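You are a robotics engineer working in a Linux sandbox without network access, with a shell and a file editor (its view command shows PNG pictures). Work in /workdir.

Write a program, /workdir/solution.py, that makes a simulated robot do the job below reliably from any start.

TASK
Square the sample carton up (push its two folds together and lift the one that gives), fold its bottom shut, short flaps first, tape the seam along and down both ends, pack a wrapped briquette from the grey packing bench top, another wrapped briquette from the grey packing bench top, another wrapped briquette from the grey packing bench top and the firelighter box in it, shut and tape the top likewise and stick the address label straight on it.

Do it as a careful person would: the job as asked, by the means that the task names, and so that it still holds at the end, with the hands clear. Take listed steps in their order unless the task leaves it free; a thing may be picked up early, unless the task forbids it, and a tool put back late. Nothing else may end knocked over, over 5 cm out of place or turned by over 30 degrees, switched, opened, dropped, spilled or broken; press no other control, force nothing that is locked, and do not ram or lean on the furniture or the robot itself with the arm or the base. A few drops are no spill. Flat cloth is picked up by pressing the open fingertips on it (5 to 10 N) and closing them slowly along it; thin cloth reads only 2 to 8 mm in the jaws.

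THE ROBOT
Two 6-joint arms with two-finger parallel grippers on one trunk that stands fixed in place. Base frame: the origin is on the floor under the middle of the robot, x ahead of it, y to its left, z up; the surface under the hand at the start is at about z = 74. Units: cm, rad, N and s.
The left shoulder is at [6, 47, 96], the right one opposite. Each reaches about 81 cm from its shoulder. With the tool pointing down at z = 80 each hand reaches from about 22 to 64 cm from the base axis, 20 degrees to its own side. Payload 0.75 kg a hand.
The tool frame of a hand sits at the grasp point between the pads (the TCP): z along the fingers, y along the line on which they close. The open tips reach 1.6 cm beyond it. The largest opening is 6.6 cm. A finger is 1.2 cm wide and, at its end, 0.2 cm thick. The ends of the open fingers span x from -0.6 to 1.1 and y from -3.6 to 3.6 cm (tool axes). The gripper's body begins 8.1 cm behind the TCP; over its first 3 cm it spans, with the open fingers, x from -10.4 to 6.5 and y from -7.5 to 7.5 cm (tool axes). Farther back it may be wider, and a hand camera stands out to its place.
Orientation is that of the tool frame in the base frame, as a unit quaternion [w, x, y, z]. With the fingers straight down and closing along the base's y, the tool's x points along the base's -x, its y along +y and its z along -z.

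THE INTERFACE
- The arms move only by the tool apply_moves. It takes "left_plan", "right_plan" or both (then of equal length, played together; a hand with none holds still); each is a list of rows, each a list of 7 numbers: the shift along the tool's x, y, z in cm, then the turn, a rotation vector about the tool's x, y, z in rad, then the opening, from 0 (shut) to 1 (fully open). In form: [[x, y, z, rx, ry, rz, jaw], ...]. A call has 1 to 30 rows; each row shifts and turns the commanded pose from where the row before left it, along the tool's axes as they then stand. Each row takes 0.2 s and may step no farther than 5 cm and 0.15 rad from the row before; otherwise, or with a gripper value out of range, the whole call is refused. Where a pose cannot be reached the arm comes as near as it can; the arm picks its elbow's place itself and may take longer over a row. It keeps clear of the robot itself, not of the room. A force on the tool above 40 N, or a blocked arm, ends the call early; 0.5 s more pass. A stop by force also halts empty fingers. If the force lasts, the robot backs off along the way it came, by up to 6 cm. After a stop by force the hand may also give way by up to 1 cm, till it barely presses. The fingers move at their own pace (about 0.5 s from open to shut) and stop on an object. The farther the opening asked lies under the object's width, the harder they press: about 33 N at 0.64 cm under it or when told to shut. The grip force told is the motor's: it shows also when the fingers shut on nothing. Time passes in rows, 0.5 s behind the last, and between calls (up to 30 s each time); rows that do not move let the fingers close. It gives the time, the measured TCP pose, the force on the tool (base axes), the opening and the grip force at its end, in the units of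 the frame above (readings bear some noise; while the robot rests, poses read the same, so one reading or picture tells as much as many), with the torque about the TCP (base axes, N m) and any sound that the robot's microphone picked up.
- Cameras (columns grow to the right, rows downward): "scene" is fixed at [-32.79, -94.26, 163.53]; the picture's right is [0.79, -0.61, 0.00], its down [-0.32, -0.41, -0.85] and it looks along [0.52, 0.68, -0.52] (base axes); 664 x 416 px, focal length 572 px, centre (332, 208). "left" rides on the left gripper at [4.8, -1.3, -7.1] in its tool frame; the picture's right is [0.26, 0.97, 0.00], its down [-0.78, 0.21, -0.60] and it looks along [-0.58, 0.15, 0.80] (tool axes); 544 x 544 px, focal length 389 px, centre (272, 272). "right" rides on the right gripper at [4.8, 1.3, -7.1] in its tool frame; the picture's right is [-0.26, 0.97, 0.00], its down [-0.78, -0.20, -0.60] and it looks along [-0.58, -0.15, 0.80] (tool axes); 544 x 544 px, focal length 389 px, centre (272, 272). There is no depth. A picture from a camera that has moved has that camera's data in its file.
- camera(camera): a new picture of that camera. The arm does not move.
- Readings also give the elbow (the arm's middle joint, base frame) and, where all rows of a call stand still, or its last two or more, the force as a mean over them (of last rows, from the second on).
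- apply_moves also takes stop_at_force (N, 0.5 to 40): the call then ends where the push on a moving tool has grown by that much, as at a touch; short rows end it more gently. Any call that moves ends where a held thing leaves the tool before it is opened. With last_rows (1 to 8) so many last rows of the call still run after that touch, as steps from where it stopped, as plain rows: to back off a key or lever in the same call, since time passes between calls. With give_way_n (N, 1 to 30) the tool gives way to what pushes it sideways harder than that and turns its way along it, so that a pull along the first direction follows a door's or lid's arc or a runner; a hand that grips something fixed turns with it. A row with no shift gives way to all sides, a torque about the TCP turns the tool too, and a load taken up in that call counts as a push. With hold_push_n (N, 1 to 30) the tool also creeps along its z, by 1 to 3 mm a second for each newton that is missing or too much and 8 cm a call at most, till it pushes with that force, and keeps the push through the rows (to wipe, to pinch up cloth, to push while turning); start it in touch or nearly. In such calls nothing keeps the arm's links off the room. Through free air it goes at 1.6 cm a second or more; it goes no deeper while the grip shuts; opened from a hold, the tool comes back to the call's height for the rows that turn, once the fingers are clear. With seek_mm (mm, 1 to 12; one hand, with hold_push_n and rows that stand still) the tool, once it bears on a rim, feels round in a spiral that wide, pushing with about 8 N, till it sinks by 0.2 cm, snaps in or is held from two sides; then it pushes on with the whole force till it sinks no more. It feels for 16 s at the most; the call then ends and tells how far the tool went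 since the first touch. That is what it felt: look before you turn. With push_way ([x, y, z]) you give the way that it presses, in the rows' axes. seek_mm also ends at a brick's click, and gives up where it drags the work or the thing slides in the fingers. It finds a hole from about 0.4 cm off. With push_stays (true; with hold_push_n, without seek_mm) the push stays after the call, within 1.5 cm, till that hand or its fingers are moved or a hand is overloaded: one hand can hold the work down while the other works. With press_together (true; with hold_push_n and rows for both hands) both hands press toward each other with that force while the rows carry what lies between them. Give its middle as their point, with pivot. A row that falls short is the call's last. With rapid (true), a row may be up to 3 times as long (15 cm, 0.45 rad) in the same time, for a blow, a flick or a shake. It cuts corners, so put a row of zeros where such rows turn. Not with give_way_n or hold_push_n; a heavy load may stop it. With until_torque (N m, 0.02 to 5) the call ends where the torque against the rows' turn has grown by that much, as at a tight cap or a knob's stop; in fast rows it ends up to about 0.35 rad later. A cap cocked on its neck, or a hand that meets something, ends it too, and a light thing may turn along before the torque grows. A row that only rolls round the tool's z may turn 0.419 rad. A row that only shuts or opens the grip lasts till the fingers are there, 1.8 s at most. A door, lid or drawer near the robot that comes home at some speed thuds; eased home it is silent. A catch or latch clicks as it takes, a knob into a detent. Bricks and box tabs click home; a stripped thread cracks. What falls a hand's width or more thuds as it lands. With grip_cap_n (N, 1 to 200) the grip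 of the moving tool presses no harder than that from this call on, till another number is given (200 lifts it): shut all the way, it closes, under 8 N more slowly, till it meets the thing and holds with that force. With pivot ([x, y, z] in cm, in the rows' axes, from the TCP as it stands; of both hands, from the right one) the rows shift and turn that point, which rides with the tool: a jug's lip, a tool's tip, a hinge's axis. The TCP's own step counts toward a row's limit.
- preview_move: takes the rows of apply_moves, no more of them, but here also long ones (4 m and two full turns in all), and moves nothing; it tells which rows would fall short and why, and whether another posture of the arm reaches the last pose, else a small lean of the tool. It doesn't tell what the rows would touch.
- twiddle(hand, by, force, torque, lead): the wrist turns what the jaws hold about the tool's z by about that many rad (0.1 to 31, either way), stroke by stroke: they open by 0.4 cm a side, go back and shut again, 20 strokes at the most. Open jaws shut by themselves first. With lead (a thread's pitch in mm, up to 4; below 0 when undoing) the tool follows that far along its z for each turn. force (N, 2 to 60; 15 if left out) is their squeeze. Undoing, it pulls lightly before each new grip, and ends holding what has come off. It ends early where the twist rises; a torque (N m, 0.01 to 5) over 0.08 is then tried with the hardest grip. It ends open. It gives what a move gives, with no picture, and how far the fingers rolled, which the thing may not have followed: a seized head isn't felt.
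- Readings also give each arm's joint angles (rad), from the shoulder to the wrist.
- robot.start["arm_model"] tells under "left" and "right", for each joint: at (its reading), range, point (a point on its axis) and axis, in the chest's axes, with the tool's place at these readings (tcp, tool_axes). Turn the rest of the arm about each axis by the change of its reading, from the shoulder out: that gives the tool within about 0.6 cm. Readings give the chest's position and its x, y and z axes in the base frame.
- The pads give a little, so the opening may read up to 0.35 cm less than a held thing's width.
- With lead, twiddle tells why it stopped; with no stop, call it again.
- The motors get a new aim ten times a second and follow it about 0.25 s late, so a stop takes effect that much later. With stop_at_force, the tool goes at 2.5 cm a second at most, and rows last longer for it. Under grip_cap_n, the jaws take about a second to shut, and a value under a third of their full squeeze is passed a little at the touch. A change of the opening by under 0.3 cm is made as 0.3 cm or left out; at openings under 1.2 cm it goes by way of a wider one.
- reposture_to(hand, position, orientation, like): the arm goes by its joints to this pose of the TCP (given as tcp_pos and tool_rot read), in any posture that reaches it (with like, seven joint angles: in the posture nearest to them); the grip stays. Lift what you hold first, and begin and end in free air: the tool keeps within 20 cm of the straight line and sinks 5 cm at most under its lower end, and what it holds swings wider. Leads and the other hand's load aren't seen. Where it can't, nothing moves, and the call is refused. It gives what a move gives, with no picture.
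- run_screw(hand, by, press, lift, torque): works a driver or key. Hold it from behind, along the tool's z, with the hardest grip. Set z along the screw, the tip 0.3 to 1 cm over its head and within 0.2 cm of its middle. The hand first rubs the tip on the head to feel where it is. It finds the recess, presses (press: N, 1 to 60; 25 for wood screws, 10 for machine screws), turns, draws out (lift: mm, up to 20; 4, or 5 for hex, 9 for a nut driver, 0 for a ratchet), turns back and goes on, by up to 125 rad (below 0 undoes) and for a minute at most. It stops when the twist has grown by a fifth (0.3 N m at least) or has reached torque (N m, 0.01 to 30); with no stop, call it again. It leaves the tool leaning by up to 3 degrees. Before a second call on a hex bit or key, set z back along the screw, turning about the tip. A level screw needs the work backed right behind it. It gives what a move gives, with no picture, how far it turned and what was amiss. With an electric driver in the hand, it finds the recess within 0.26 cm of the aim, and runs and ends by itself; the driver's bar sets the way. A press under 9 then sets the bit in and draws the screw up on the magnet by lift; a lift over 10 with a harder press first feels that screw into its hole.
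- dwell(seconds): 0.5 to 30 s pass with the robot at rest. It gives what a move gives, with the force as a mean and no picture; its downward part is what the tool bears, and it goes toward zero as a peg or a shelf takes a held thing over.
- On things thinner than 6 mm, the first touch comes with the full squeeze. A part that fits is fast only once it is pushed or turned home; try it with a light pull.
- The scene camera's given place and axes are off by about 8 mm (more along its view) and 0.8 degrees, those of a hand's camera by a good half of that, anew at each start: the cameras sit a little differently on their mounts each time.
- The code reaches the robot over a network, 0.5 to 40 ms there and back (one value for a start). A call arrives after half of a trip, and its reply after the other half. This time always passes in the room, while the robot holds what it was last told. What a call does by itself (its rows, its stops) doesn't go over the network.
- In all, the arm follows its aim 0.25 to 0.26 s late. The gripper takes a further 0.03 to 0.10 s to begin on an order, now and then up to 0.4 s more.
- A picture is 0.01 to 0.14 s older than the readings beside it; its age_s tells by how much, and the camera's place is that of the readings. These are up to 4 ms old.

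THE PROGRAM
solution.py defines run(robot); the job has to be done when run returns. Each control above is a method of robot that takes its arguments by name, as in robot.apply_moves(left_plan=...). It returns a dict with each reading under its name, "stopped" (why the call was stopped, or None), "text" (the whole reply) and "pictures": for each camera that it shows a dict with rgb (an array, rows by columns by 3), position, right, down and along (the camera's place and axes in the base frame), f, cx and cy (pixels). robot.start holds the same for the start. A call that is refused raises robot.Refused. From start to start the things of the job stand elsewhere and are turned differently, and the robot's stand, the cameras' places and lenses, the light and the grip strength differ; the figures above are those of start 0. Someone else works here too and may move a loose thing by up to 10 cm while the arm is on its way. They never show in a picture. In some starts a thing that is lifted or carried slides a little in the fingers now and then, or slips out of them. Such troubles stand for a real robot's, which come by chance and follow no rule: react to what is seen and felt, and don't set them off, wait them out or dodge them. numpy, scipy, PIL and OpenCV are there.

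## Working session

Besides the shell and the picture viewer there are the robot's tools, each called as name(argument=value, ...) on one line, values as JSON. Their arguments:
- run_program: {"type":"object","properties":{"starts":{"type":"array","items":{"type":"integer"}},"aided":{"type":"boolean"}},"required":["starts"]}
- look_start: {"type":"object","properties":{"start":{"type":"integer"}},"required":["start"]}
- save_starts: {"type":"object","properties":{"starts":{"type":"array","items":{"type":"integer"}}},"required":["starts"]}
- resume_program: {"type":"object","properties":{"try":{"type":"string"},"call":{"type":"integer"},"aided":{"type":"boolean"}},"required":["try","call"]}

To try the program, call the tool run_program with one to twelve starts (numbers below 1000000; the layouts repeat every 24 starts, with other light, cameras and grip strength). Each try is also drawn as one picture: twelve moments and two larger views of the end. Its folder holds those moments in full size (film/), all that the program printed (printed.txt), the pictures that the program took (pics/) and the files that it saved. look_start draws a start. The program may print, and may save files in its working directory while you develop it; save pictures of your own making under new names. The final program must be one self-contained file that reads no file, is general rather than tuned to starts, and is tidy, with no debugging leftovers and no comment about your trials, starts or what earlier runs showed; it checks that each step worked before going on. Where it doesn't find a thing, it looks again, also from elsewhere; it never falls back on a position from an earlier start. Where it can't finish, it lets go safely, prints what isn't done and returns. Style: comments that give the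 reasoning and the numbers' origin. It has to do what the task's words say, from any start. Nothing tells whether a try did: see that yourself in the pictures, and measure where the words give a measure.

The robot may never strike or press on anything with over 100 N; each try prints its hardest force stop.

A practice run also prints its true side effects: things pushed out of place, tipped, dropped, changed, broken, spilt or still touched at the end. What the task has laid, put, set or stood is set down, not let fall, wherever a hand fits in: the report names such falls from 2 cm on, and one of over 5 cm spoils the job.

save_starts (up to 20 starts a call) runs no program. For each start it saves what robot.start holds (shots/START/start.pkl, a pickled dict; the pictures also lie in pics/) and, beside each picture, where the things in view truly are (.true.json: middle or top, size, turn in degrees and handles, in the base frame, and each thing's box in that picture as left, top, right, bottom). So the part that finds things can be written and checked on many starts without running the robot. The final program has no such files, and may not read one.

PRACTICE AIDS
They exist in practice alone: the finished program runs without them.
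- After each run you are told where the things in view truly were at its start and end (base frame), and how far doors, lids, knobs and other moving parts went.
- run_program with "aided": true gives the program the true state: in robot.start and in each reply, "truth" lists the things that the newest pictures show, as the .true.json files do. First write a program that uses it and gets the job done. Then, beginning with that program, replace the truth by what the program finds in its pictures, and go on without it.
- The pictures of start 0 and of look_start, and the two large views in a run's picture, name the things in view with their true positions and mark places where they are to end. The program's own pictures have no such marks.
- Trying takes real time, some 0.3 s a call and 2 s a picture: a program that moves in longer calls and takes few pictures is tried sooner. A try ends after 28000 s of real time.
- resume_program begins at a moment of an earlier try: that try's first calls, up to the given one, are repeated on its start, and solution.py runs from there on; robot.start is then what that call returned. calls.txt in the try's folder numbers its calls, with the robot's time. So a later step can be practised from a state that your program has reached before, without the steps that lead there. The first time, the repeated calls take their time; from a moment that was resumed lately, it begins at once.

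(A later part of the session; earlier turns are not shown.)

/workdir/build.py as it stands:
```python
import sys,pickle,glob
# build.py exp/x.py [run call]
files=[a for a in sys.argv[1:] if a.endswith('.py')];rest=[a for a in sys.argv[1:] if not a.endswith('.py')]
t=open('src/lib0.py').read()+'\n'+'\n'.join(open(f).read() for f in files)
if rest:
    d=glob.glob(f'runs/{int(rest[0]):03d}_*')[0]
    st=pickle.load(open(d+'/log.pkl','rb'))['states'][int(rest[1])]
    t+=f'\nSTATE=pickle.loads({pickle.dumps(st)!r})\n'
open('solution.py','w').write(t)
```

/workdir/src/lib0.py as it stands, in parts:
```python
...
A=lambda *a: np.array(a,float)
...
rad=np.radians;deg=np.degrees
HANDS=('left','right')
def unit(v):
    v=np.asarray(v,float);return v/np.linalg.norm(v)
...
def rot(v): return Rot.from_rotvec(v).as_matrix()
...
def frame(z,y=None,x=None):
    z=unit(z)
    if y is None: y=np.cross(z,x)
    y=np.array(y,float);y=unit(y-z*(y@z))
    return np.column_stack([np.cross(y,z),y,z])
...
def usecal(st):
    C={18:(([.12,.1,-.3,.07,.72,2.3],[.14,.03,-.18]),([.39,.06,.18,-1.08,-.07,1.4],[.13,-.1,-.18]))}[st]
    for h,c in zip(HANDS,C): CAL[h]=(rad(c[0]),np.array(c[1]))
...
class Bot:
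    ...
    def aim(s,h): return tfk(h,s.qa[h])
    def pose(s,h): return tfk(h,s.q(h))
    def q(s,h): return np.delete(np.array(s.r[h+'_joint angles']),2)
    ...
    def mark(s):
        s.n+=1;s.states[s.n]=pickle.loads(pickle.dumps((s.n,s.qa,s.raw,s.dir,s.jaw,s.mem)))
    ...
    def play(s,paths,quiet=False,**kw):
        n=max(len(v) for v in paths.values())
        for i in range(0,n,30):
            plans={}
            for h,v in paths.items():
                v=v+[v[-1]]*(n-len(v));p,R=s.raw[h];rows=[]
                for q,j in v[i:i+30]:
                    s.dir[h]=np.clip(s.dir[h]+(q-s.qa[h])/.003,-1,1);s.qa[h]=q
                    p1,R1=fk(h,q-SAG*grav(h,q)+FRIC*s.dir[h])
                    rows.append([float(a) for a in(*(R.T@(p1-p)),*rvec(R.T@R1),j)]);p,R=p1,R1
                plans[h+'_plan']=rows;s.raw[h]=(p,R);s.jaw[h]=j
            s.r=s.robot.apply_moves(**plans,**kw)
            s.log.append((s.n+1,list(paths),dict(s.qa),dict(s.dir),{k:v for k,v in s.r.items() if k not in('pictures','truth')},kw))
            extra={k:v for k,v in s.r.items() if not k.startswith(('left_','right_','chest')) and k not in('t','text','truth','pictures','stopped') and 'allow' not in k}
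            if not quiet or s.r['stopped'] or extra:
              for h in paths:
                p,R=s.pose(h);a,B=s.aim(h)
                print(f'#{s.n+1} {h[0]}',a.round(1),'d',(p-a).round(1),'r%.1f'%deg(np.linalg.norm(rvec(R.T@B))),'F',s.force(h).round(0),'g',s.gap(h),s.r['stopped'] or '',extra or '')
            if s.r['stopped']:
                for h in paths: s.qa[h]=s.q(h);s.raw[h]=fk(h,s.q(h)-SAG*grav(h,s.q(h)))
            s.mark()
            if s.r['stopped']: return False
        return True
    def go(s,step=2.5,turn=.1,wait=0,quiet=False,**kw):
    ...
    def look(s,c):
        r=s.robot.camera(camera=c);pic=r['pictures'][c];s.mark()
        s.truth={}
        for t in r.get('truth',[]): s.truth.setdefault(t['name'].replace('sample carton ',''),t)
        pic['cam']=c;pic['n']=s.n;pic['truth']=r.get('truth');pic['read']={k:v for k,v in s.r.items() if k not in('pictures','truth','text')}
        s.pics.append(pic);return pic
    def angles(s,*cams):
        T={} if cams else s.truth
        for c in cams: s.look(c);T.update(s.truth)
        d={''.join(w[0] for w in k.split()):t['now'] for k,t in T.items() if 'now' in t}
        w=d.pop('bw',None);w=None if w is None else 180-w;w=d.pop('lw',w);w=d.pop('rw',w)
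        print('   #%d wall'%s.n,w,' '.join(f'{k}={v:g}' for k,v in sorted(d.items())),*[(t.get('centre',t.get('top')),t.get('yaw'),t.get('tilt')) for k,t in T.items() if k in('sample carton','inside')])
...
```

run_program(starts=[18], aided=true)

```text
start 18: the program ran to its end; ended at 66 s after 54 calls; force stops 10, the hardest at 44 N; side effects: order label feed is still touched; picture: runs/007_start18/film.png
truly, at the start (base frame, cm): wrapped briquette middle [27.0, -18.9, 75.9], turned 2.0 degrees; sample carton inside top [30.0, 21.5, 81.8], turned -90.0 degrees; wrapped briquette middle [27.0, -26.3, 75.9], turned 4.0 degrees; wrapped briquette middle [27.0, -11.5, 75.9], turned 0.0 degrees; firelighter box middle [46.0, -27.4, 75.5], turned 174.0 degrees; address label middle [44.5, -14.5, 81.5], turned -90.0 degrees; sample carton left wall middle [34.5, 25.0, 74.8], turned to 2.0 degrees (shut 90.0, open 0.0); sample carton left top flap middle [43.0, 25.0, 74.8], turned to 0.0 degrees (shut 90.0, open 0.0); sample carton front top flap middle [43.4, 21.5, 74.2], turned to 0.0 degrees (shut 90.0, open 0.0); sample carton back wall middle [34.5, 6.5, 75.1], turned to 178.0 degrees (shut 90.0, open 0.0); sample carton back top flap middle [43.4, 6.5, 75.1], turned to 0.0 degrees (shut 90.0, open 0.0); sample carton left bottom flap middle [26.0, 25.0, 74.8], turned to 0.0 degrees (shut 90.0, open 0.0); sample carton front bottom flap middle [25.6, 21.5, 74.2], turned to 0.0 degrees (shut 90.0, open 0.0); sample carton right wall middle [34.5, 3.0, 74.4], turned to 2.0 degrees (shut 90.0, open 0.0); sample carton back bottom flap middle [25.6, 6.5, 75.1], turned to 0.0 degrees (shut 90.0, open 0.0); label feeder middle [47.1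, -14.5, 77.7], turned -90.0 degrees
truly, at the end (base frame, cm): wrapped briquette middle [27.0, -18.9, 75.9], turned 2.0 degrees; sample carton inside top [38.1, 22.7, 81.8], turned -92.0 degrees; wrapped briquette middle [27.0, -26.3, 75.9], turned 4.0 degrees; wrapped briquette middle [27.0, -11.5, 75.9], turned 0.0 degrees; firelighter box middle [46.0, -27.4, 75.5], turned 174.0 degrees; address label middle [44.1, -15.0, 81.5], turned -87.0 degrees; sample carton right wall middle [42.0, 4.1, 74.4], turned to 2.0 degrees (shut 90.0, open 0.0); sample carton left bottom flap middle [34.1, 26.4, 74.8], turned to 0.2 degrees (shut 90.0, open 0.0); sample carton left wall middle [42.6, 26.1, 74.8], turned to 2.0 degrees (shut 90.0, open 0.0); sample carton right bottom flap middle [33.5, 4.4, 74.4], turned to 0.1 degrees (shut 90.0, open 0.0); red tape gun middle [35.9, 46.9, 76.9], turned 10.0 degrees; label feeder middle [46.7, -14.9, 77.7], turned -87.0 degrees; sample carton back wall middle [42.1, 7.6, 75.1], turned to 178.0 degrees (shut 90.0, open 0.0); sample carton front bottom flap middle [33.6, 22.9, 74.2], turned to 0.2 degrees (shut 90.0, open 0.0); sample carton back bottom flap middle [33.2, 7.9, 75.1], turned to 0.2 degrees (shut 90.0, open 0.0); sample carton left top flap middle [51.1, 25.9, 74.8], turned to -0.3 degrees (shut 90.0, open 0.0)
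truly, parts that move: sample carton left wall turns from 90 (shut) to 0 (open) degrees: 2 at the start, 2 to 2.4 on the way, 2 at the end; sample carton left top flap turns from 90 (shut) to 0 (open) degrees: 0 at the start, -0.3 to 0 on the way, -0.3 at the end; sample carton front top flap turns from 90 (shut) to 0 (open) degrees: 0 at the start, 0 to 0.1 on the way, 0.1 at the end; sample carton back wall turns from 90 (shut) to 0 (open) degrees: 178 at the start, 177.5 to 178 on the way, 178 at the end; sample carton back top flap turns from 90 (shut) to 0 (open) degrees: 0 at the start, 0 to 0 on the way, 0 at the end; sample carton left bottom flap turns from 90 (shut) to 0 (open) degrees: 0 at the start, 0 to 0.3 on the way, 0.2 at the end; sample carton front bottom flap turns from 90 (shut) to 0 (open) degrees: 0 at the start, 0 to 0.2 on the way, 0.2 at the end; sample carton right wall turns from 90 (shut) to 0 (open) degrees: 2 at the start, 2 to 2.4 on the way, 2 at the end
[36.8 -4.3 75.6] d [0.4 0.1 0. ] r1.3 F [ 6.  6. -1.] g 6.6  {'stops so far': '10, the hardest at 44 N'}
#41 l [36.8 35.2 76.3] d [-0.3 -0.  -0.3] r0.5 F [ 3.  0. -3.] g 6.6  {'stops so far': '10, the hardest at 44 N'}
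#41 r [36.8 -5.8 76.3] d [-1.   0.6 -0.6] r2.4 F [ 5. 10. -4.] g 6.6  {'stops so far': '10, the hardest at 44 N'}
#43 l [38.7 36.4 81.4] d [-0.2  0.  -0.3] r0.5 F [-0. -1. -2.] g 6.6  {'stops so far': '10, the hardest at 44 N'}
#43 r [38.7 -6.4 83.4] d [-0.4 -0.1 -0.8] r0.6 F [-0.  1. -3.] g 6.6  {'stops so far': '10, the hardest at 44 N'}
#44 l [38.7 35.4 75.6] d [-0.3  0.1  0.1] r0.6 F [-6.  3. 10.] g 6.56  {'stops so far': '10, the hardest at 44 N'}
#44 r [38.7 -5.4 75.7] d [-0.4  0.2 -0. ] r0.2 F [-3. -3.  1.] g 6.6  {'stops so far': '10, the hardest at 44 N'}
#45 l [38.7 33.8 75.6] d [0.2 0.7 0.1] r1.4 F [-3.  4.  6.] g 6.6  {'stops so far': '10, the hardest at 44 N'}
#45 r [38.7 -3.4 75.7] d [ 0.  -0.3 -0.1] r0.4 F [-4. -7.  2.] g 6.6  {'stops so far': '10, the hardest at 44 N'}
   #46 wall 2.0 bbf=0.1 fbf=0.1 lbf=0 ltf=0 rtf=0.1 ([36.4, 22.8, 81.9], -89.0, None)
#47 l [38.7 32.6 75.6] d [0.8 2.  0.1] r2.5 F [-3. 16. 11.] g 6.6  {'stops so far': '10, the hardest at 44 N'}
#47 r [38.7 -1.4 75.7] d [ 0.8 -2.  -0.1] r2.9 F [-16. -28.  17.] g 6.48  {'stops so far': '10, the hardest at 44 N'}
   #48 wall 2.0 bbf=-0.2 fbf=0.1 lbf=0.3 ltf=0 rtf=0.1 ([37.8, 23.1, 82.0], -90.0, None)
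#49 l [38.7 32.  75.6] d [1.  2.7 0. ] r3.6 F [-1. 16. 14.] g 6.6  {'stops so far': '10, the hardest at 44 N'}
#49 r [38.7 -0.4 76.7] d [ 1.9 -2.9 -1. ] r2.6 F [ -5. -21.   2.] g 6.56  {'stops so far': '10, the hardest at 44 N'}
   #50 wall 2.0 bbf=-0 fbf=0.2 lbf=0.2 ltf=0 rtf=0.1 ([38.4, 23.2, 82.0], -89.0, None)
#51 l [38.7 31.4 75.6] d [1.3 3.3 0.1] r4.5 F [-2. 21. 13.] g 6.56  {'stops so far': '10, the hardest at 44 N'}
#51 r [38.7  0.6 78.7] d [ 2.7 -3.7 -1.5] r3.4 F [ -3. -22.  -1.] g 6.6  {'stops so far': '10, the hardest at 44 N'}
   #52 wall 2.0 bbf=0.2 fbf=0.2 lbf=0.2 ltf=0 rtf=0.1 ([38.8, 23.5, 82.4], -88.0, None)
#53 l [38.7 34.1 75.6] d [0.2 0.1 0.1] r0.8 F [3. 0. 3.] g 6.6  {'stops so far': '10, the hardest at 44 N'}
#53 r [38.7 -3.9 75.7] d [ 0.4 -0.2 -0. ] r1.1 F [5. 4. 2.] g 6.56  {'stops so far': '10, the hardest at 44 N'}
#54 l [38.7 35.4 76.4] d [-0.1 -0.1 -0.2] r0.6 F [ 2. -1. -2.] g 6.6  {'stops so far': '10, the hardest at 44 N'}
#54 r [38.7 -5.4 76.4] d [-0.5  0.1 -0.8] r0.7 F [ 5.  4. -2.] g 6.6  {'stops so far': '10, the hardest at 44 N'}
```

```bash
cd /workdir; sed 's/{.*//; s/[a-z][bt]f=[-0-9.]* //g' runs/007*/printed.txt | cut -c1-130 | head -48
```

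```text
#1 repost left [ 0.    0.    0.   -0.11  0.    0.  ]
#2 repost right [0.   0.   0.   0.06 0.   0.  ]
#6 l [34.5 32.8 75.6] d [0.3 1.3 0.1] r3.5 F [-10.  12.  15.] g 6.48  
#6 r [34.5 -4.4 75.7] d [ 0.2 -0.1  0.2] r0.5 F [-3. -4.  1.] g 6.6  
   #7 wall 2.0 ([30.2, 22.4, 81.9], -91.0, None)
#8 l [34.5 31.6 75.6] d [0.2 2.6 0.1] r2.1 F [-4.  1.  8.] g 6.56 stopped in row 7 (left hand): the force on the tool passed its l
#8 r [34.5 -2.4 75.7] d [ 1.1 -1.7 -0. ] r2.2 F [ 1. -1.  2.] g 6.6 stopped in row 7 (left hand): the force on the tool passed its
   #9 wall 2.0 ([30.4, 22.5, 81.9], -89.0, None)
#10 l [34.5 31.  75.6] d [0.3 3.1 0.1] r1.3 F [-4.  2.  8.] g 6.56 stopped in row 9 (left hand): the force on the tool passed its 
#10 r [34.5 -1.4 76.7] d [ 1.8 -2.8 -1.1] r1.7 F [2. 1. 1.] g 6.6 stopped in row 9 (left hand): the force on the tool passed its l
   #11 wall 2.0 ([30.6, 22.4, 81.9], -88.0, None)
#12 l [34.5 30.4 75.6] d [0.3 3.6 0.2] r1.3 F [-4.  2.  8.] g 6.56 stopped in row 13 (left hand): the force on the tool passed its
#12 r [34.5 -0.4 78.7] d [ 2.4 -3.8 -2. ] r2.1 F [2. 1. 0.] g 6.6 stopped in row 13 (left hand): the force on the tool passed its 
   #13 wall 2.0 ([30.9, 22.4, 82.2], -87.0, None)
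#14 l [34.5 33.1 75.6] d [0.5 0.8 0.1] r2.5 F [-9. 11. 23.] g 6.4  
#14 r [34.5 -4.9 75.7] d [ 0.3 -0.1 -0. ] r0.8 F [5. 3. 1.] g 6.56  
#15 l [34.5 34.4 76.4] d [ 0.   0.  -0.2] r0.3 F [ 3. -1. -4.] g 6.6  
#15 r [34.5 -6.4 76.4] d [-0.4 -0.2 -0.6] r0.9 F [ 3.  4. -2.] g 6.6  
#17 l [35.4 36.  81.3] d [-0.1  0.  -0.4] r0.4 F [-0.  0. -3.] g 6.6  
#17 r [35.4 -6.9 83.5] d [-0.3 -0.  -0.6] r0.7 F [-1.  0. -2.] g 6.6  
#18 l [35.4 35.  75.5] d [-0.2  0.2  0.2] r0.3 F [-12.   9.  31.] g 6.6  
#18 r [35.4 -5.9 75.8] d [-0.1  0.   0. ] r0.5 F [-3. -2.  2.] g 6.6  
#19 l [35.4 33.4 75.5] d [-0.2  1.8  0.2] r0.4 F [-1. -0.  5.] g 6.6 stopped in row 6 (left hand): the force on the tool passed it
#19 r [35.4 -3.9 75.8] d [-0.  -0.6 -0.1] r0.2 F [ 1.  2. -1.] g 6.6 stopped in row 6 (left hand): the force on the tool passed it
   #20 wall 2.0 ([31.1, 22.3, 81.8], -87.0, None)
#21 l [35.4 32.2 75.5] d [0.  2.8 0.3] r2.2 F [-3.  0.  5.] g 6.56 stopped in row 10 (left hand): the force on the tool passed its
#21 r [35.4 -1.9 75.8] d [ 0.2 -1.8 -0.1] r1.4 F [ 0. -0.  3.] g 6.6 stopped in row 10 (left hand): the force on the tool passed i
   #22 wall 2.0 ([31.4, 23.0, 81.9], -88.0, None)
#23 l [35.4 31.6 75.5] d [0.6 3.3 0.3] r1.8 F [ 1. -1.  1.] g 6.6 stopped in row 11 (left hand): the force on the tool passed its 
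#23 r [35.4 -0.9 76.8] d [ 1.5 -2.8 -1. ] r2.0 F [3. 2. 1.] g 6.6 stopped in row 11 (left hand): the force on the tool passed its 
   #24 wall 2.0 ([32.2, 22.8, 81.9], -86.0, None)
#25 l [35.4 31.  75.5] d [0.7 3.9 0.3] r0.9 F [-1.  1.  4.] g 6.6 stopped in row 11 (left hand): the force on the tool passed its 
#25 r [35.4  0.1 78.8] d [ 2.2 -3.7 -2. ] r2.1 F [2. 3. 0.] g 6.6 stopped in row 11 (left hand): the force on the tool passed its 
   #26 wall 2.0 ([32.5, 22.8, 81.8], -85.0, None)
#27 l [35.4 33.7 75.5] d [0.8 0.8 0.3] r2.1 F [ 0.  9. 21.] g 6.6  
#27 r [35.4 -4.4 75.8] d [ 0.1 -0.2 -0.2] r0.3 F [ 5.  5. -0.] g 6.6  
#28 l [35.4 35.  76.3] d [-0.2  0.  -0.2] r0.5 F [ 3. -1. -4.] g 6.6  
#28 r [35.4 -5.9 76.5] d [-0.3 -0.1 -0.6] r0.9 F [ 4.  5. -2.] g 6.6  
#30 l [36.8 36.2 81.3] d [-0.2 -0.1 -0.3] r0.3 F [-1. -0. -3.] g 6.6  
#30 r [36.8 -6.8 83.3] d [-0.2 -0.1 -0.6] r0.7 F [ 3.  4. -1.] g 6.6  
#31 l [36.8 35.2 75.5] d [-0.1  0.1  0.2] r0.4 F [-8.  5. 14.] g 6.52  
#31 r [36.8 -5.8 75.6] d [-0.7  0.4  0.1] r0.6 F [-3. -2.  3.] g 6.56  
#32 l [36.8 33.6 75.5] d [-0.   1.5  0.2] r3.6 F [-18.  17.  27.] g 6.32  
#32 r [36.8 -3.8 75.6] d [-0.3 -0.6  0. ] r3.2 F [-13. -16.  13.] g 6.44  
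   #33 wall 2.0 ([32.4, 22.5, 81.8], -85.0, None)
#34 l [36.8 32.4 75.5] d [-0.   2.7  0.3] r4.1 F [-6.  2. 11.] g 6.48 stopped in row 3 (left hand): the force on the tool passed i
#34 r [36.8 -1.8 75.6] d [-0.4 -2.3  0.1] r3.3 F [0. 1. 6.] g 6.56 stopped in row 3 (left hand): the force on the tool passed its 
   #35 wall 2.0 ([32.5, 22.8, 81.8], -85.0, None)
```

```bash
cd /workdir; sed -i "s/ and 'allow' not in k}/ and 'allow' not in k and 'stop' not in k}/; s/s.r\['stopped'\] or '',extra/(s.r['stopped'] or '')[:70],extra/" src/lib0.py
cat > exp/sq.py <<'E'
usecal(18)
def main(b):
    for tl,tr,zl,zr in((20,20,.1,.3),(40,45,.05,.55)):
        b.look('scene');t=b.truth['inside'];yL=t['top'][1]+11;x=t['top'][0]+4.5
        fl=lambda tl:frame([0,-np.sin(rad(tl)),-np.cos(rad(tl))],Y)
        fr=lambda tr:frame([0,np.sin(rad(tr)),-np.cos(rad(tr))],Y)
        pl=lambda y,z,d=0:(A(x,y,z)-fl(tl+d)@A(0,0,1.6),fl(tl+d),0)
        pr=lambda y,z,d=0,dx=0:(A(x+dx,y,z)-fr(tr+d)@A(0,0,1.6),fr(tr+d),0)
        b.go(left=pl(yL+2,78),right=pr(yL-38.5,80),quiet=True)
        b.go(left=pl(yL+1,73.6),right=pr(yL-38,73.5),step=.5)
        z0={h:(b.pose(h)[0]+b.pose(h)[1][:,2]*1.6)[2] for h in HANDS};print(z0)
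        zl+=z0['left'];zr+=z0['right']
        b.go(left=pl(yL+1,zl),right=pr(yL-38,zr),step=.3)
        for d,z,rl,rr in((1,0,0,0),(3,1,0,0),(4,3,0,0),(4,3,4,4),(4,3,-4,-4),(5,4,0,0),(6,5,0,0)):
            b.go(left=pl(yL-d*.4,zl,rl),right=pr(yL-37+d,zr+z,rr,-d*.4),step=.3,turn=.02,wait=5);b.angles('scene')
            if b.r['stopped']: break
        if b.truth['left wall']['now']>8: return
        b.go(left=pl(yL-.3,zl),right=pr(yL-36.5,zr),step=.5,quiet=True)
        b.go(left=pl(yL+1,75),right=pr(yL-38,75),step=.5,quiet=True)
E
python3 build.py exp/sq.py
```

```text
(no output)
```

run_program(starts=[18], aided=true)

```text
start 18: the program ran to its end; ended at 28 s after 20 calls; force stops 0; side effects: order carton is still touched; order carton right is still touched; order carton back is still touched; order carton left is still touched; picture: runs/008_start18/film.png
truly, at the start (base frame, cm): wrapped briquette middle [27.0, -18.9, 75.9], turned 2.0 degrees; sample carton inside top [30.0, 21.5, 81.8], turned -90.0 degrees; wrapped briquette middle [27.0, -26.3, 75.9], turned 4.0 degrees; wrapped briquette middle [27.0, -11.5, 75.9], turned 0.0 degrees; firelighter box middle [46.0, -27.4, 75.5], turned 174.0 degrees; address label middle [44.5, -14.5, 81.5], turned -90.0 degrees; sample carton left wall middle [34.5, 25.0, 74.8], turned to 2.0 degrees (shut 90.0, open 0.0); sample carton left top flap middle [43.0, 25.0, 74.8], turned to 0.0 degrees (shut 90.0, open 0.0); sample carton front top flap middle [43.4, 21.5, 74.2], turned to 0.0 degrees (shut 90.0, open 0.0); sample carton back wall middle [34.5, 6.5, 75.1], turned to 178.0 degrees (shut 90.0, open 0.0); sample carton back top flap middle [43.4, 6.5, 75.1], turned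 to 0.0 degrees (shut 90.0, open 0.0); sample carton left bottom flap middle [26.0, 25.0, 74.8], turned to 0.0 degrees (shut 90.0, open 0.0); sample carton front bottom flap middle [25.6, 21.5, 74.2], turned to 0.0 degrees (shut 90.0, open 0.0); sample carton right wall middle [34.5, 3.0, 74.4], turned to 2.0 degrees (shut 90.0, open 0.0); sample carton back bottom flap middle [25.6, 6.5, 75.1], turned to 0.0 degrees (shut 90.0, open 0.0); label feeder middle [47.1, -14.5, 77.7], turned -90.0 degrees
truly, at the end (base frame, cm): wrapped briquette middle [27.0, -18.9, 75.9], turned 2.0 degrees; sample carton inside top [31.3, 22.1, 81.9], turned -88.0 degrees; wrapped briquette middle [27.0, -26.3, 75.9], turned 4.0 degrees; wrapped briquette middle [27.0, -11.5, 75.9], turned 0.0 degrees; firelighter box middle [46.0, -27.4, 75.5], turned 174.0 degrees; address label middle [44.5, -14.5, 81.5], turned -90.0 degrees; sample carton left wall middle [35.6, 25.9, 76.1], turned to 12.1 degrees (shut 90.0, open 0.0); sample carton right wall middle [36.2, 3.8, 75.8], turned to 12.1 degrees (shut 90.0, open 0.0); sample carton left bottom flap middle [27.2, 25.7, 76.1], turned to 0.0 degrees (shut 90.0, open 0.0); sample carton back wall middle [36.1, 7.5, 77.7], turned to 167.9 degrees (shut 90.0, open 0.0); sample carton left top flap middle [44.1, 26.1, 76.1], turned to -0.0 degrees (shut 90.0, open 0.0); sample carton right bottom flap middle [27.7, 3.6, 75.8], turned to -0.0 degrees (shut 90.0, open 0.0); red tape gun middle [35.9, 46.9, 76.9], turned 10.0 degrees; sample carton front bottom flap middle [26.9, 21.9, 74.2], turned to 0.1 degrees (shut 90.0, open 0.0); sample carton back top flap middle [45.0, 7.8, 77.7], turned to -0.0 degrees (shut 90.0, open 0.0);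 sample carton back bottom flap middle [27.3, 7.3, 77.7], turned to 0.0 degrees (shut 90.0, open 0.0)
truly, parts that move: sample carton left wall turns from 90 (shut) to 0 (open) degrees: 2 at the start, 2 to 12.1 on the way, 12.1 at the end; sample carton left top flap turns from 90 (shut) to 0 (open) degrees: 0 at the start, 0 to 0 on the way, -0 at the end; sample carton front top flap turns from 90 (shut) to 0 (open) degrees: 0 at the start, 0 to 0.2 on the way, 0.2 at the end; sample carton back wall turns from 90 (shut) to 0 (open) degrees: 178 at the start, 167.9 to 178 on the way, 167.9 at the end; sample carton back top flap turns from 90 (shut) to 0 (open) degrees: 0 at the start, 0 to 0 on the way, -0 at the end; sample carton left bottom flap turns from 90 (shut) to 0 (open) degrees: 0 at the start, 0 to 0 on the way, 0 at the end; sample carton front bottom flap turns from 90 (shut) to 0 (open) degrees: 0 at the start, 0 to 0.1 on the way, 0.1 at the end; sample carton right wall turns from 90 (shut) to 0 (open) degrees: 2 at the start, 2 to 12.1 on the way, 12.1 at the end
#1 repost left [ 0.    0.    0.   -0.11  0.    0.  ]
#2 repost right [0.   0.   0.   0.06 0.   0.  ]
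#5 l [34.5 34.  75.1] d [-0.   0.1  0.3] r0.3 F [-12.   9.  22.] g 0.0  
#5 r [34.5 -6.  75. ] d [0.1 0.1 0.4] r0.3 F [-4. -6.  7.] g 0.0  
{'left': np.float64(73.9507429397278), 'right': np.float64(73.8871546595362)}
#6 l [34.5 34.  75.6] d [-0.2 -0.  -0.1] r0.4 F [ 1.  0. -2.] g 0.0  
#6 r [34.5 -6.  75.7] d [ 0.1  0.1 -0.1] r0.2 F [ 2.  2. -3.] g 0.0  
#7 l [34.5 32.6 75.6] d [ 0.2  0.7 -0. ] r0.9 F [-3.  8.  4.] g 0.0  
#7 r [34.1 -4.  75.7] d [ 0.6 -0.9  0. ] r0.7 F [ -4. -12.   5.] g 0.0  
   #8 wall 2.0 bbf=0 btf=0 fbf=0 lbf=0 ltf=0 rtf=-0 ([30.3, 21.8, 81.9], -90.0, None)
#9 l [34.5 31.8 75.6] d [ 0.3  1.6 -0.1] r1.8 F [-7. 17.  9.] g 0.0  
#9 r [33.3 -2.  76.7] d [ 2.1 -2.8 -0.9] r2.6 F [ -3. -22.   2.] g 0.0  
   #10 wall 2.0 bbf=0 btf=0 fbf=0 lbf=0 ltf=0 rtf=-0 ([30.6, 21.9, 81.9], -89.0, None)
#11 l [34.5 31.4 75.6] d [ 0.4  2.1 -0.1] r2.3 F [-7. 20.  9.] g 0.0  
#11 r [32.9 -1.  78.7] d [ 2.8 -3.7 -1.8] r4.1 F [  1. -19.  -3.] g 0.0  
   #12 wall 2.0 bbf=0 btf=0 fbf=0 lbf=0 ltf=0 rtf=-0 ([30.8, 22.1, 82.2], -89.0, None)
#13 l [34.5 31.6 75.5] d [ 0.5  2.1 -0.1] r2.4 F [-2. 19.  9.] g 0.0  
#13 r [32.9 -1.2 78.6] d [ 2.6 -3.6 -2. ] r3.9 F [  4. -16.  -0.] g 0.0  
   #14 wall 2.0 bbf=0 btf=0 fbf=0 lbf=0 ltf=0 rtf=-0 ([30.9, 22.1, 82.1], -90.0, None)
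#15 l [34.5 31.3 75.6] d [ 0.7  2.1 -0.1] r2.3 F [-4. 17.  5.] g 0.0  
#15 r [32.9 -0.9 78.7] d [ 3.5 -3.7 -0.9] r3.9 F [ -3. -23.   2.] g 0.0  
   #16 wall 2.0 btf=0 fbf=0 ftf=0.2 lbf=0 ltf=0 rtf=-0 ([31.1, 22.3, 82.4], -88.0, None)
#17 l [34.5 31.  75.6] d [ 0.8  2.7 -0.1] r2.7 F [-4. 26. 17.] g 0.0  
#17 r [32.5 -0.  79.7] d [ 3.5 -4.4 -2.3] r5.1 F [  5. -21.  -2.] g 0.0  
   #18 wall 2.1 bbf=0 btf=0 fbf=0.1 lbf=0 ltf=0 rtf=-0 ([31.1, 22.4, 82.3], -89.0, None)
#19 l [34.5 30.6 75.6] d [ 0.9  3.1 -0.1] r3.2 F [-8. 27. 14.] g 0.0  
#19 r [32.1  1.  80.7] d [ 4.3 -5.2 -2.3] r5.6 F [ -0. -32.   1.] g 0.0  
   #20 wall 12.1 btf=-0 fbf=0.1 lbf=0 ltf=-0 rbf=-0 rtf=-0 ([31.3, 22.1, 81.9], -88.0, None)
```

```bash
cd /workdir; cat > exp/sq2.py <<'E'
usecal(18)
def main(b):
    x=36
    fr=lambda tr:frame([0,np.sin(rad(tr)),-np.cos(rad(tr))],Y)
    def pr(a,r=14.5,dx=0):
        R=fr(20+a*.45);return A(x+dx,11.2-r*np.cos(rad(a))-.3,74.3+r*np.sin(rad(a)))-R@A(0,0,1.6),R,0
    p,R=b.aim('left')
    b.go(left=(p+A(.5,2,0),),right=[pr(30,11,-1)],step=.4);b.angles('scene')
    a0=30
    for a in(60,40,20,60,95,75,55,100,125,100,70):
        b.go(right=[pr(t,12.5) for t in np.linspace(a0,a,4)],step=.7);a0=a;b.angles('scene')
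    b.r=b.robot.dwell(seconds=20);b.mark();b.angles('scene')
E
python3 build.py exp/sq2.py 8 19
```

```text
(no output)
```

resume_program(try="runs/008_start18", call=19, aided=true)

```text
start 18: the program ran to its end; ended at 83 s after 26 calls; force stops 0; side effects: order carton right is still touched; order carton left is still touched; picture: runs/009_start18/film.png
truly, at the start (base frame, cm): wrapped briquette middle [27.0, -18.9, 75.9], turned 2.0 degrees; sample carton inside top [30.0, 21.5, 81.8], turned -90.0 degrees; wrapped briquette middle [27.0, -26.3, 75.9], turned 4.0 degrees; wrapped briquette middle [27.0, -11.5, 75.9], turned 0.0 degrees; firelighter box middle [46.0, -27.4, 75.5], turned 174.0 degrees; address label middle [44.5, -14.5, 81.5], turned -90.0 degrees; sample carton left wall middle [34.5, 25.0, 74.8], turned to 2.0 degrees (shut 90.0, open 0.0); sample carton left top flap middle [43.0, 25.0, 74.8], turned to 0.0 degrees (shut 90.0, open 0.0); sample carton front top flap middle [43.4, 21.5, 74.2], turned to 0.0 degrees (shut 90.0, open 0.0); sample carton back wall middle [34.5, 6.5, 75.1], turned to 178.0 degrees (shut 90.0, open 0.0); sample carton back top flap middle [43.4, 6.5, 75.1], turned to 0.0 degrees (shut 90.0, open 0.0); sample carton left bottom flap middle [26.0, 25.0, 74.8], turned to 0.0 degrees (shut 90.0, open 0.0); sample carton front bottom flap middle [25.6, 21.5, 74.2], turned to 0.0 degrees (shut 90.0, open 0.0); sample carton right wall middle [34.5, 3.0, 74.4], turned to 2.0 degrees (shut 90.0, open 0.0); sample carton back bottom flap middle [25.6, 6.5, 75.1], turned to 0.0 degrees (shut 90.0, open 0.0); label feeder middle [47.1, -14.5, 77.7], turned -90.0 degrees
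truly, at the end (base frame, cm): wrapped briquette middle [27.0, -18.9, 75.9], turned 2.0 degrees; sample carton inside top [31.5, 26.5, 84.8], turned -88.0 degrees; wrapped briquette middle [27.0, -26.3, 75.9], turned 4.0 degrees; wrapped briquette middle [27.0, -11.5, 75.9], turned 0.0 degrees; firelighter box middle [46.0, -27.4, 75.5], turned 174.0 degrees; address label middle [44.5, -14.5, 81.5], turned -90.0 degrees; sample carton right wall middle [36.8, 8.8, 86.4], turned to 30.8 degrees (shut 90.0, open 0.0); sample carton left wall middle [35.8, 30.1, 80.1], turned to 30.8 degrees (shut 90.0, open 0.0); sample carton right bottom flap middle [28.3, 8.4, 86.4], turned to -0.0 degrees (shut 90.0, open 0.0); sample carton back wall middle [36.5, 14.5, 89.0], turned to 149.2 degrees (shut 90.0, open 0.0); sample carton right top flap middle [45.3, 9.2, 86.4], turned to -0.0 degrees (shut 90.0, open 0.0); sample carton left top flap middle [44.3, 30.4, 80.1], turned to 0.0 degrees (shut 90.0, open 0.0); sample carton left bottom flap middle [27.4, 29.7, 80.1], turned to 0.0 degrees (shut 90.0, open 0.0); red tape gun middle [35.9, 46.9, 76.9], turned 10.0 degrees; sample carton back bottom flap middle [27.6, 14.1, 89.0], turned to 0.0 degrees (shut 90.0, open 0.0); sample carton back top flap middle [45.4, 14.9, 89.0], turned to 0.0 degrees (shut 90.0, open 0.0)
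truly, parts that move: sample carton left wall turns from 90 (shut) to 0 (open) degrees: 2 at the start, 2 to 58.7 on the way, 30.8 at the end; sample carton left top flap turns from 90 (shut) to 0 (open) degrees: 0 at the start, 0 to 0 on the way, 0 at the end; sample carton front top flap turns from 90 (shut) to 0 (open) degrees: 0 at the start, 0 to 0.2 on the way, 0.2 at the end; sample carton back wall turns from 90 (shut) to 0 (open) degrees: 178 at the start, 121.3 to 178 on the way, 149.2 at the end; sample carton back top flap turns from 90 (shut) to 0 (open) degrees: 0 at the start, 0 to 0 on the way, 0 at the end; sample carton left bottom flap turns from 90 (shut) to 0 (open) degrees: 0 at the start, 0 to 0 on the way, 0 at the end; sample carton front bottom flap turns from 90 (shut) to 0 (open) degrees: 0 at the start, 0 to 0.1 on the way, 0.1 at the end; sample carton right wall turns from 90 (shut) to 0 (open) degrees: 2 at the start, 2 to 58.7 on the way, 30.8 at the end
#20 l [35.  32.6 75.6] d [ 0.4  1.7 -0.1] r3.1 F [ 0. 14.  7.] g 0.0  
#20 r [35.   0.5 81.1] d [ 4.  -4.  -1.5] r5.1 F [  5. -19.   2.] g 0.0  
   #21 wall 17.5 fbf=0.1 lbf=0 ltf=-0 rbf=-0 rtf=-0 ([32.1, 22.4, 81.8], -84.0, None)
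#22 r [36.   3.5 86.2] d [ 2.9 -1.4  1.5] r3.9 F [ -1. -12.  12.] g 0.0  
   #23 wall 58.4 fbf=0.1 ftf=0.2 lbf=0 ltf=-0 rbf=-0 rtf=-0 ([32.3, 22.1, 81.9], -83.0, None)
#24 r [36.   0.3 83.6] d [ 2.7 -1.7  0.9] r2.9 F [  2. -10.   8.] g 0.0  
   #25 wall 39.0 fbf=0.1 ftf=0.2 lbf=0 ltf=-0 rbf=-0 rtf=-0 ([32.1, 22.2, 81.9], -84.0, None)
#26 r [36.  -1.6 80. ] d [ 2.4 -1.8  0.1] r2.5 F [ -1. -12.   3.] g 0.0  
   #27 wall 18.9 fbf=0.1 lbf=0 ltf=-0 rbf=-0 rtf=-0 ([31.9, 22.4, 81.8], -85.0, None)
#28 r [36.   3.5 86.2] d [ 3.  -1.4  1.5] r3.7 F [ -1. -11.  11.] g 0.0  
   #29 wall 58.7 fbf=0.1 ftf=0.2 lbf=0 ltf=-0 rbf=-0 rtf=-0 ([32.3, 22.1, 81.9], -83.0, None)
#30 r [36.  10.6 87.5] d [ 7.5 -4.8  0.4] r8.2 F [ 2.  1. -2.] g 0.0 stopped in row 13 (right hand): the arm was blocked; the commanded pos 
   #31 wall 38.8 btf=-0 lbf=0 ltf=-0 rbf=-0 rtf=-0 ([38.3, 24.1, 76.9], -75.0, 14) ([33.5, 24.7, 84.3], -75.0, None)
#32 r [36.   6.4 87.3] d [-0.1 -0.2 -0.2] r0.2 F [ 4.  4. -2.] g 0.0  
   #33 wall 33.2 bbf=0 btf=-0 lbf=0 ltf=-0 rbf=-0 rtf=-0 ([31.3, 26.3, 84.8], -89.0, None)
#34 r [36.   2.6 85.7] d [-0.1 -0.1 -0.1] r0.4 F [ 3.  4. -3.] g 0.0  
   #35 wall 33.2 bbf=0 btf=-0 lbf=0 ltf=-0 rbf=-0 rtf=-0 ([31.3, 25.2, 83.9], -89.0, None)
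#36 r [36.  11.6 87.3] d [ 0.2 -0.3  0.6] r0.3 F [-2. -4.  2.] g 0.0  
   #37 wall 35.6 bbf=0 lbf=0 ltf=-0 rbf=-0 rtf=-0 ([36.2, 24.7, 79.2], -86.0, 28) ([31.5, 28.0, 86.0], -86.0, None)
#38 r [36.  16.5 84.9] d [ 2.9 -1.3  2.1] r3.0 F [ -3. -15.  10.] g 0.0  
   #39 wall 25.1 bbf=0 lbf=0 ltf=-0 rbf=-0 rtf=-0 ([37.6, 26.1, 80.5], -78.0, 36) ([32.3, 29.5, 86.8], -78.0, None)
#40 r [36.  11.6 87.3] d [ 0.  -0.2 -0.2] r0.6 F [ 4.  4. -4.] g 0.0  
   #41 wall 27.7 bbf=0 lbf=0 ltf=-0 rbf=-0 rtf=-0 ([36.1, 25.3, 79.7], -87.0, 30) ([31.5, 29.0, 86.3], -87.0, None)
#42 r [36.   5.4 87. ] d [-0.1 -0.2 -0.2] r0.5 F [ 3.  4. -2.] g 0.0  
   #43 wall 30.8 bbf=0 btf=-0 lbf=0 ltf=-0 rbf=-0 rtf=-0 ([31.5, 26.4, 84.7], -87.0, None)
   #45 wall 30.8 bbf=0 btf=0 lbf=0 ltf=0 rbf=-0 rtf=-0 ([31.5, 26.5, 84.8], -88.0, None)
```

```bash
cd /workdir; cat > exp/sq2.py <<'E'
usecal(18)
def cframe(b):
    t=b.truth['inside'];a=rad(t['yaw']);ex=A(np.cos(a),np.sin(a),0);ey=np.cross(Z,ex)
    return A(*t['top'][:2],74.3)+4.5*ey+11*ex,ex,ey
def main(b):
    p,R=b.pose('right')
    b.go(right=(p+A(0,-.3,0),),left=(b.pose('left')[0]+A(0,-.2,0),),step=.5);b.angles('scene')
    b.go(right=(p+A(0,-8,-5),),step=.7);b.angles('scene')
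    H,ex,ey=cframe(b);a0=b.truth['left wall']['now']
    def pr(a,r=15.):
        R=frame(-ex-Z*.85,x=-ey);return H+r*(np.cos(rad(a))*ex+np.sin(rad(a))*Z)-R[:,2]*(1.6-2.5*np.tan(rad(90-max(a,60)/2))),R,5/6.6
    b.go(right=[pr(a0,22),pr(a0,15)],step=1)
    for a in(70,45,95,70):
        b.go(right=[pr(t) for t in np.linspace(a0,a,4)],step=.7);a0=a;b.angles('scene')
    b.go(right=[pr(t,14.5) for t in np.linspace(a0,100,4)],step=.7);b.angles('scene')
    p,R=b.aim('left');b.go(left=[(p+A(0,4,3),),(p+A(0,12,15),)]);a0=100
    for a in(120,90,140,110,90):
        b.go(right=[pr(t,14.5 if a>a0 else 15) for t in np.linspace(a0,a,4)],step=.7);a0=a;b.angles('scene')
    b.go(right=pr(85,21));b.angles('scene')
    b.r=b.robot.dwell(seconds=30);b.mark();b.angles('scene')
E
python3 build.py exp/sq2.py 9 22; head -24 runs/009*/calls.txt | tail -7
```

```text
18 25.9 s camera
19 28.4 s apply_moves
20 30.5 s apply_moves
21 30.5 s camera
22 33.5 s apply_moves
23 33.5 s camera
24 35.4 s apply_moves
```

resume_program(try="runs/009_start18", call=22, aided=true)

```text
start 18: the program crashed; ended at 67 s after 20 calls; force stops 2, the hardest at 40 N; side effects: none; picture: runs/010_start18/film.png
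truly, at the start (base frame, cm): wrapped briquette middle [27.0, -18.9, 75.9], turned 2.0 degrees; sample carton inside top [30.0, 21.5, 81.8], turned -90.0 degrees; wrapped briquette middle [27.0, -26.3, 75.9], turned 4.0 degrees; wrapped briquette middle [27.0, -11.5, 75.9], turned 0.0 degrees; firelighter box middle [46.0, -27.4, 75.5], turned 174.0 degrees; address label middle [44.5, -14.5, 81.5], turned -90.0 degrees; sample carton left wall middle [34.5, 25.0, 74.8], turned to 2.0 degrees (shut 90.0, open 0.0); sample carton left top flap middle [43.0, 25.0, 74.8], turned to 0.0 degrees (shut 90.0, open 0.0); sample carton front top flap middle [43.4, 21.5, 74.2], turned to 0.0 degrees (shut 90.0, open 0.0); sample carton back wall middle [34.5, 6.5, 75.1], turned to 178.0 degrees (shut 90.0, open 0.0); sample carton back top flap middle [43.4, 6.5, 75.1], turned to 0.0 degrees (shut 90.0, open 0.0); sample carton left bottom flap middle [26.0, 25.0, 74.8], turned to 0.0 degrees (shut 90.0, open 0.0); sample carton front bottom flap middle [25.6, 21.5, 74.2], turned to 0.0 degrees (shut 90.0, open 0.0); sample carton right wall middle [34.5, 3.0, 74.4], turned to 2.0 degrees (shut 90.0, open 0.0); sample carton back bottom flap middle [25.6, 6.5, 75.1], turned to 0.0 degrees (shut 90.0, open 0.0); label feeder middle [47.1, -14.5, 77.7], turned -90.0 degrees
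truly, at the end (base frame, cm): sample carton middle [32.6, 19.8, 74.2], turned -74.0 degrees; wrapped briquette middle [27.0, -18.9, 75.9], turned 2.0 degrees; sample carton inside top [28.3, 18.6, 81.8], turned -74.0 degrees; wrapped briquette middle [27.0, -26.3, 75.9], turned 4.0 degrees; wrapped briquette middle [27.0, -11.5, 75.9], turned 0.0 degrees; firelighter box middle [46.0, -27.4, 75.5], turned 174.0 degrees; address label middle [44.0, -13.0, 81.5], turned -99.0 degrees; sample carton back wall middle [36.5, 6.1, 79.0], turned to 162.6 degrees (shut 90.0, open 0.0); sample carton back top flap middle [45.0, 8.5, 79.0], turned to -0.0 degrees (shut 90.0, open 0.0); sample carton back bottom flap middle [28.0, 3.6, 79.0], turned to 0.0 degrees (shut 90.0, open 0.0); red tape gun middle [35.9, 46.9, 76.9], turned 10.0 degrees; sample carton right bottom flap middle [29.4, 0.0, 76.4], turned to -0.1 degrees (shut 90.0, open 0.0); sample carton left wall middle [31.5, 23.6, 76.8], turned to 17.4 degrees (shut 90.0, open 0.0); sample carton front top flap middle [41.1, 22.3, 74.2], turned to 0.5 degrees (shut 90.0, open 0.0); sample carton left top flap middle [39.6, 25.9, 76.8], turned to -0.0 degrees (shut 90.0, open 0.0); sample carton front bottom flap middle [24.0, 17.4, 74.2], turned to 0.4 degrees (shut 90.0, open 0.0)
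truly, parts that move: sample carton left wall turns from 90 (shut) to 0 (open) degrees: 2 at the start, 2 to 58.4 on the way, 17.4 at the end; sample carton left top flap turns from 90 (shut) to 0 (open) degrees: 0 at the start, 0 to 0 on the way, -0 at the end; sample carton front top flap turns from 90 (shut) to 0 (open) degrees: 0 at the start, 0 to 0.5 on the way, 0.5 at the end; sample carton back wall turns from 90 (shut) to 0 (open) degrees: 178 at the start, 121.6 to 178 on the way, 162.6 at the end; sample carton back top flap turns from 90 (shut) to 0 (open) degrees: 0 at the start, 0 to 0 on the way, -0 at the end; sample carton left bottom flap turns from 90 (shut) to 0 (open) degrees: 0 at the start, 0 to 0 on the way, 0 at the end; sample carton front bottom flap turns from 90 (shut) to 0 (open) degrees: 0 at the start, 0 to 0.4 on the way, 0.4 at the end; sample carton right wall turns from 90 (shut) to 0 (open) degrees: 2 at the start, 2 to 58.4 on the way, 17.4 at the end
2.0, 0) ([31.1, 19.0, 81.9], -82.0, None)
#27 r [38.6 -2.2 79.9] d [ 1.5 -1.5  3.4] r3.1 F [4. 5. 1.] g 4.96 stopped in row 10 (right hand): the force on the tool passed its limit 
#28 r [37.6  5.1 87.1] d [ 2.8 -8.1 -3.8] r4.4 F [0. 0. 4.] g 5.0 stopped in row 7 (right hand): the force on the tool passed its limit  
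   #29 wall 17.4 bbf=0 btf=-0 ltf=-0 rbf=-0.1 ([32.6, 19.8, 74.2], -74.0, 0) ([28.3, 18.6, 81.8], -74.0, None)
#30 r [38.3  0.3 83.1] d [ 0.  -0.3 -0.3] r0.3 F [2. 1. 1.] g 5.04  
   #31 wall 17.4 bbf=0 btf=-0 ltf=-0 rbf=-0.1 ([32.6, 19.8, 74.2], -74.0, 0) ([28.3, 18.6, 81.8], -74.0, None)
#32 r [36.8 10.5 88.8] d [-0.2 -0.2 -0. ] r0.6 F [-3. -3.  1.] g 5.04  
   #33 wall 17.4 bbf=0 btf=-0 lbf=0 ltf=-0 rbf=-0.1 ([32.6, 19.8, 74.2], -74.0, 0) ([28.3, 18.6, 81.8], -74.0, None)
#34 r [37.6  5.1 87.1] d [-0.1 -0.2 -0.8] r0.8 F [ 4.  4. -2.] g 5.04  
   #35 wall 17.4 bbf=0 btf=-0 lbf=0 ltf=-0 rbf=-0.1 ([32.6, 19.8, 74.2], -74.0, 0) ([28.3, 18.6, 81.8], -74.0, None)
#36 r [36.7 11.6 88.3] d [-0.1 -0.2  0.1] r0.3 F [-4. -4.  0.] g 5.04  
   #37 wall 17.4 bbf=0 btf=-0 lbf=0 ltf=-0 rbf=-0.1 ([32.6, 19.8, 74.2], -74.0, 0) ([28.3, 18.6, 81.8], -74.0, None)
#38 l [35.4 46.2 90.4] d [ 0.  -0.   0.1] r0.7 F [ 0. -0. -3.] g 0.0  
#39 r [36.1 15.8 87. ] d [-0.2 -0.2  0.1] r0.4 F [-4. -6.  0.] g 5.04  
   #40 wall 17.4 bbf=0 btf=-0 fbf=0.4 lbf=0 ltf=-0 ([32.6, 19.8, 74.2], -74.0, 0) ([28.3, 18.6, 81.8], -74.0, None)
#41 r [37.   9.4 88.7] d [-0.1 -0.3 -1. ] r0.9 F [ 4.  6. -2.] g 5.04  
   #42 wall 17.4 bbf=0 btf=-0 fbf=0.4 ltf=-0 rbf=-0.1 ([32.6, 19.8, 74.2], -74.0, 0) ([28.3, 18.6, 81.8], -74.0, None)
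Traceback (most recent call last):
  File "solution.py", line 154, in run
    try: main(b)
         ~~~~^^^
  File "solution.py", line 174, in main
    b.go(right=[pr(t,14.5 if a>a0 else 15) for t in np.linspace(a0,a,4)],step=.7);a0=a;b.angles('scene')
    ~~~~^^^^^^^^^^^^^^^^^^^^^^^^^^^^^^^^^^^^^^^^^^^^^^^^^^^^^^^^^^^^^^^^^^^^^^^^^
  File "solution.py", line 127, in go
    if q is None or np.abs(q-Q[h]).max()>1.2: raise Fail(f'IK {h} {k} {i} {tg[h][0]} {Q[h]} {q}')
                                              ^^^^^^^^^^^^^^^^^^^^^^^^^^^^^^^^^^^^^^^^^^^^^^^^^^^
<run_path>.Fail: IK right 3 6 [35.61 19.21 84.07] [1.01 1.19 0.5  0.73 0.85 0.53] None
```

```bash
cd /workdir; cat > exp/gun.py <<'E'
usecal(18)
CAMP={'left':A(4.8,-1.3,-7.1),'right':A(4.8,1.3,-7.1)}
CAMA={'left':unit([-.58,.15,.8]),'right':unit([-.58,-.15,.8])}
def viewpose(h,eye,at,up=Z):
    # the part of the picture above the fingers looks at the point; 'up' is where the tool's -x goes
    a=unit(CAMA[h]+A(.15,0,.1));F0=frame(a,x=X);F1=frame(np.array(at,float)-eye,x=-np.array(up,float));R=F1@F0.T
    return np.array(eye,float)-R@CAMP[h],R
GU=5.
ROLLER=A(-(23.5-GU),-3.35,0)
def gunpose(c,tilt,d=Y):
    # roller centre c, moving along d; tilt>0 leans the handle forward
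    z=np.cross(d,Z);R=rot(-z*rad(tilt))@frame(z,x=Z)
    return np.array(c,float)-R@ROLLER,R
E
cat > exp/t1.py <<'E'
def main(b):
    a=rad(10);u=A(np.cos(a),np.sin(a),0);v=np.cross(Z,u);H=A(27,43.6,76.9)
    b.go(left=viewpose('left',H+u*10+Z*30,H+u*10,X));b.look('left')
    b.go(left=viewpose('left',H+u*22-v*2+Z*14,H+u*22-v*2,X));b.look('left')
    b.go(left=viewpose('left',H+u*14-v*2+Z*18,H+u*14-v*2,X));b.look('left')
    R=frame(-Z,v)
    b.go(left=[(H+u*GU+Z*8,R,.7),(H+u*GU,R)],step=1.5);b.look('left')
    b.go(left=(None,None,0),wait=3);b.look('left')
    b.go(left=(H+u*GU+Z*15,),step=1.5);b.look('left');print(b.truth.get('red tape gun'))
    b.go(right=viewpose('right',A(40,-8,100),A(34,20,85)))
    b.go(left=([34,35,108],));b.look('right');print(b.truth.get('red tape gun'))
    b.go(left=gunpose([34.5,12,82],0),turn=.06);b.look('right');print(b.truth.get('red tape gun'),b.q('left'));b.look('left')
    b.go(right=viewpose('right',A(28,-14,88),A(34,12,77),X))
    for z in(78,77,76.5,76,75.5):
        b.go(left=gunpose([34.5,12,z],0),step=.5);b.look('right')
    for y in(15,20,26):
        b.go(left=gunpose([34.5,y,z],0),step=.7);b.angles('right')
    for t in(-15,-30,-45):
        b.go(left=[gunpose([34.5,y,z],t+k) for k in(10,5,0)],step=.7);b.angles('right')
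    b.go(left=gunpose([34.5,y,z+6],t),step=.7);b.angles('right');b.look('scene')
E
python3 build.py exp/gun.py exp/t1.py
```

```text
(no output)
```

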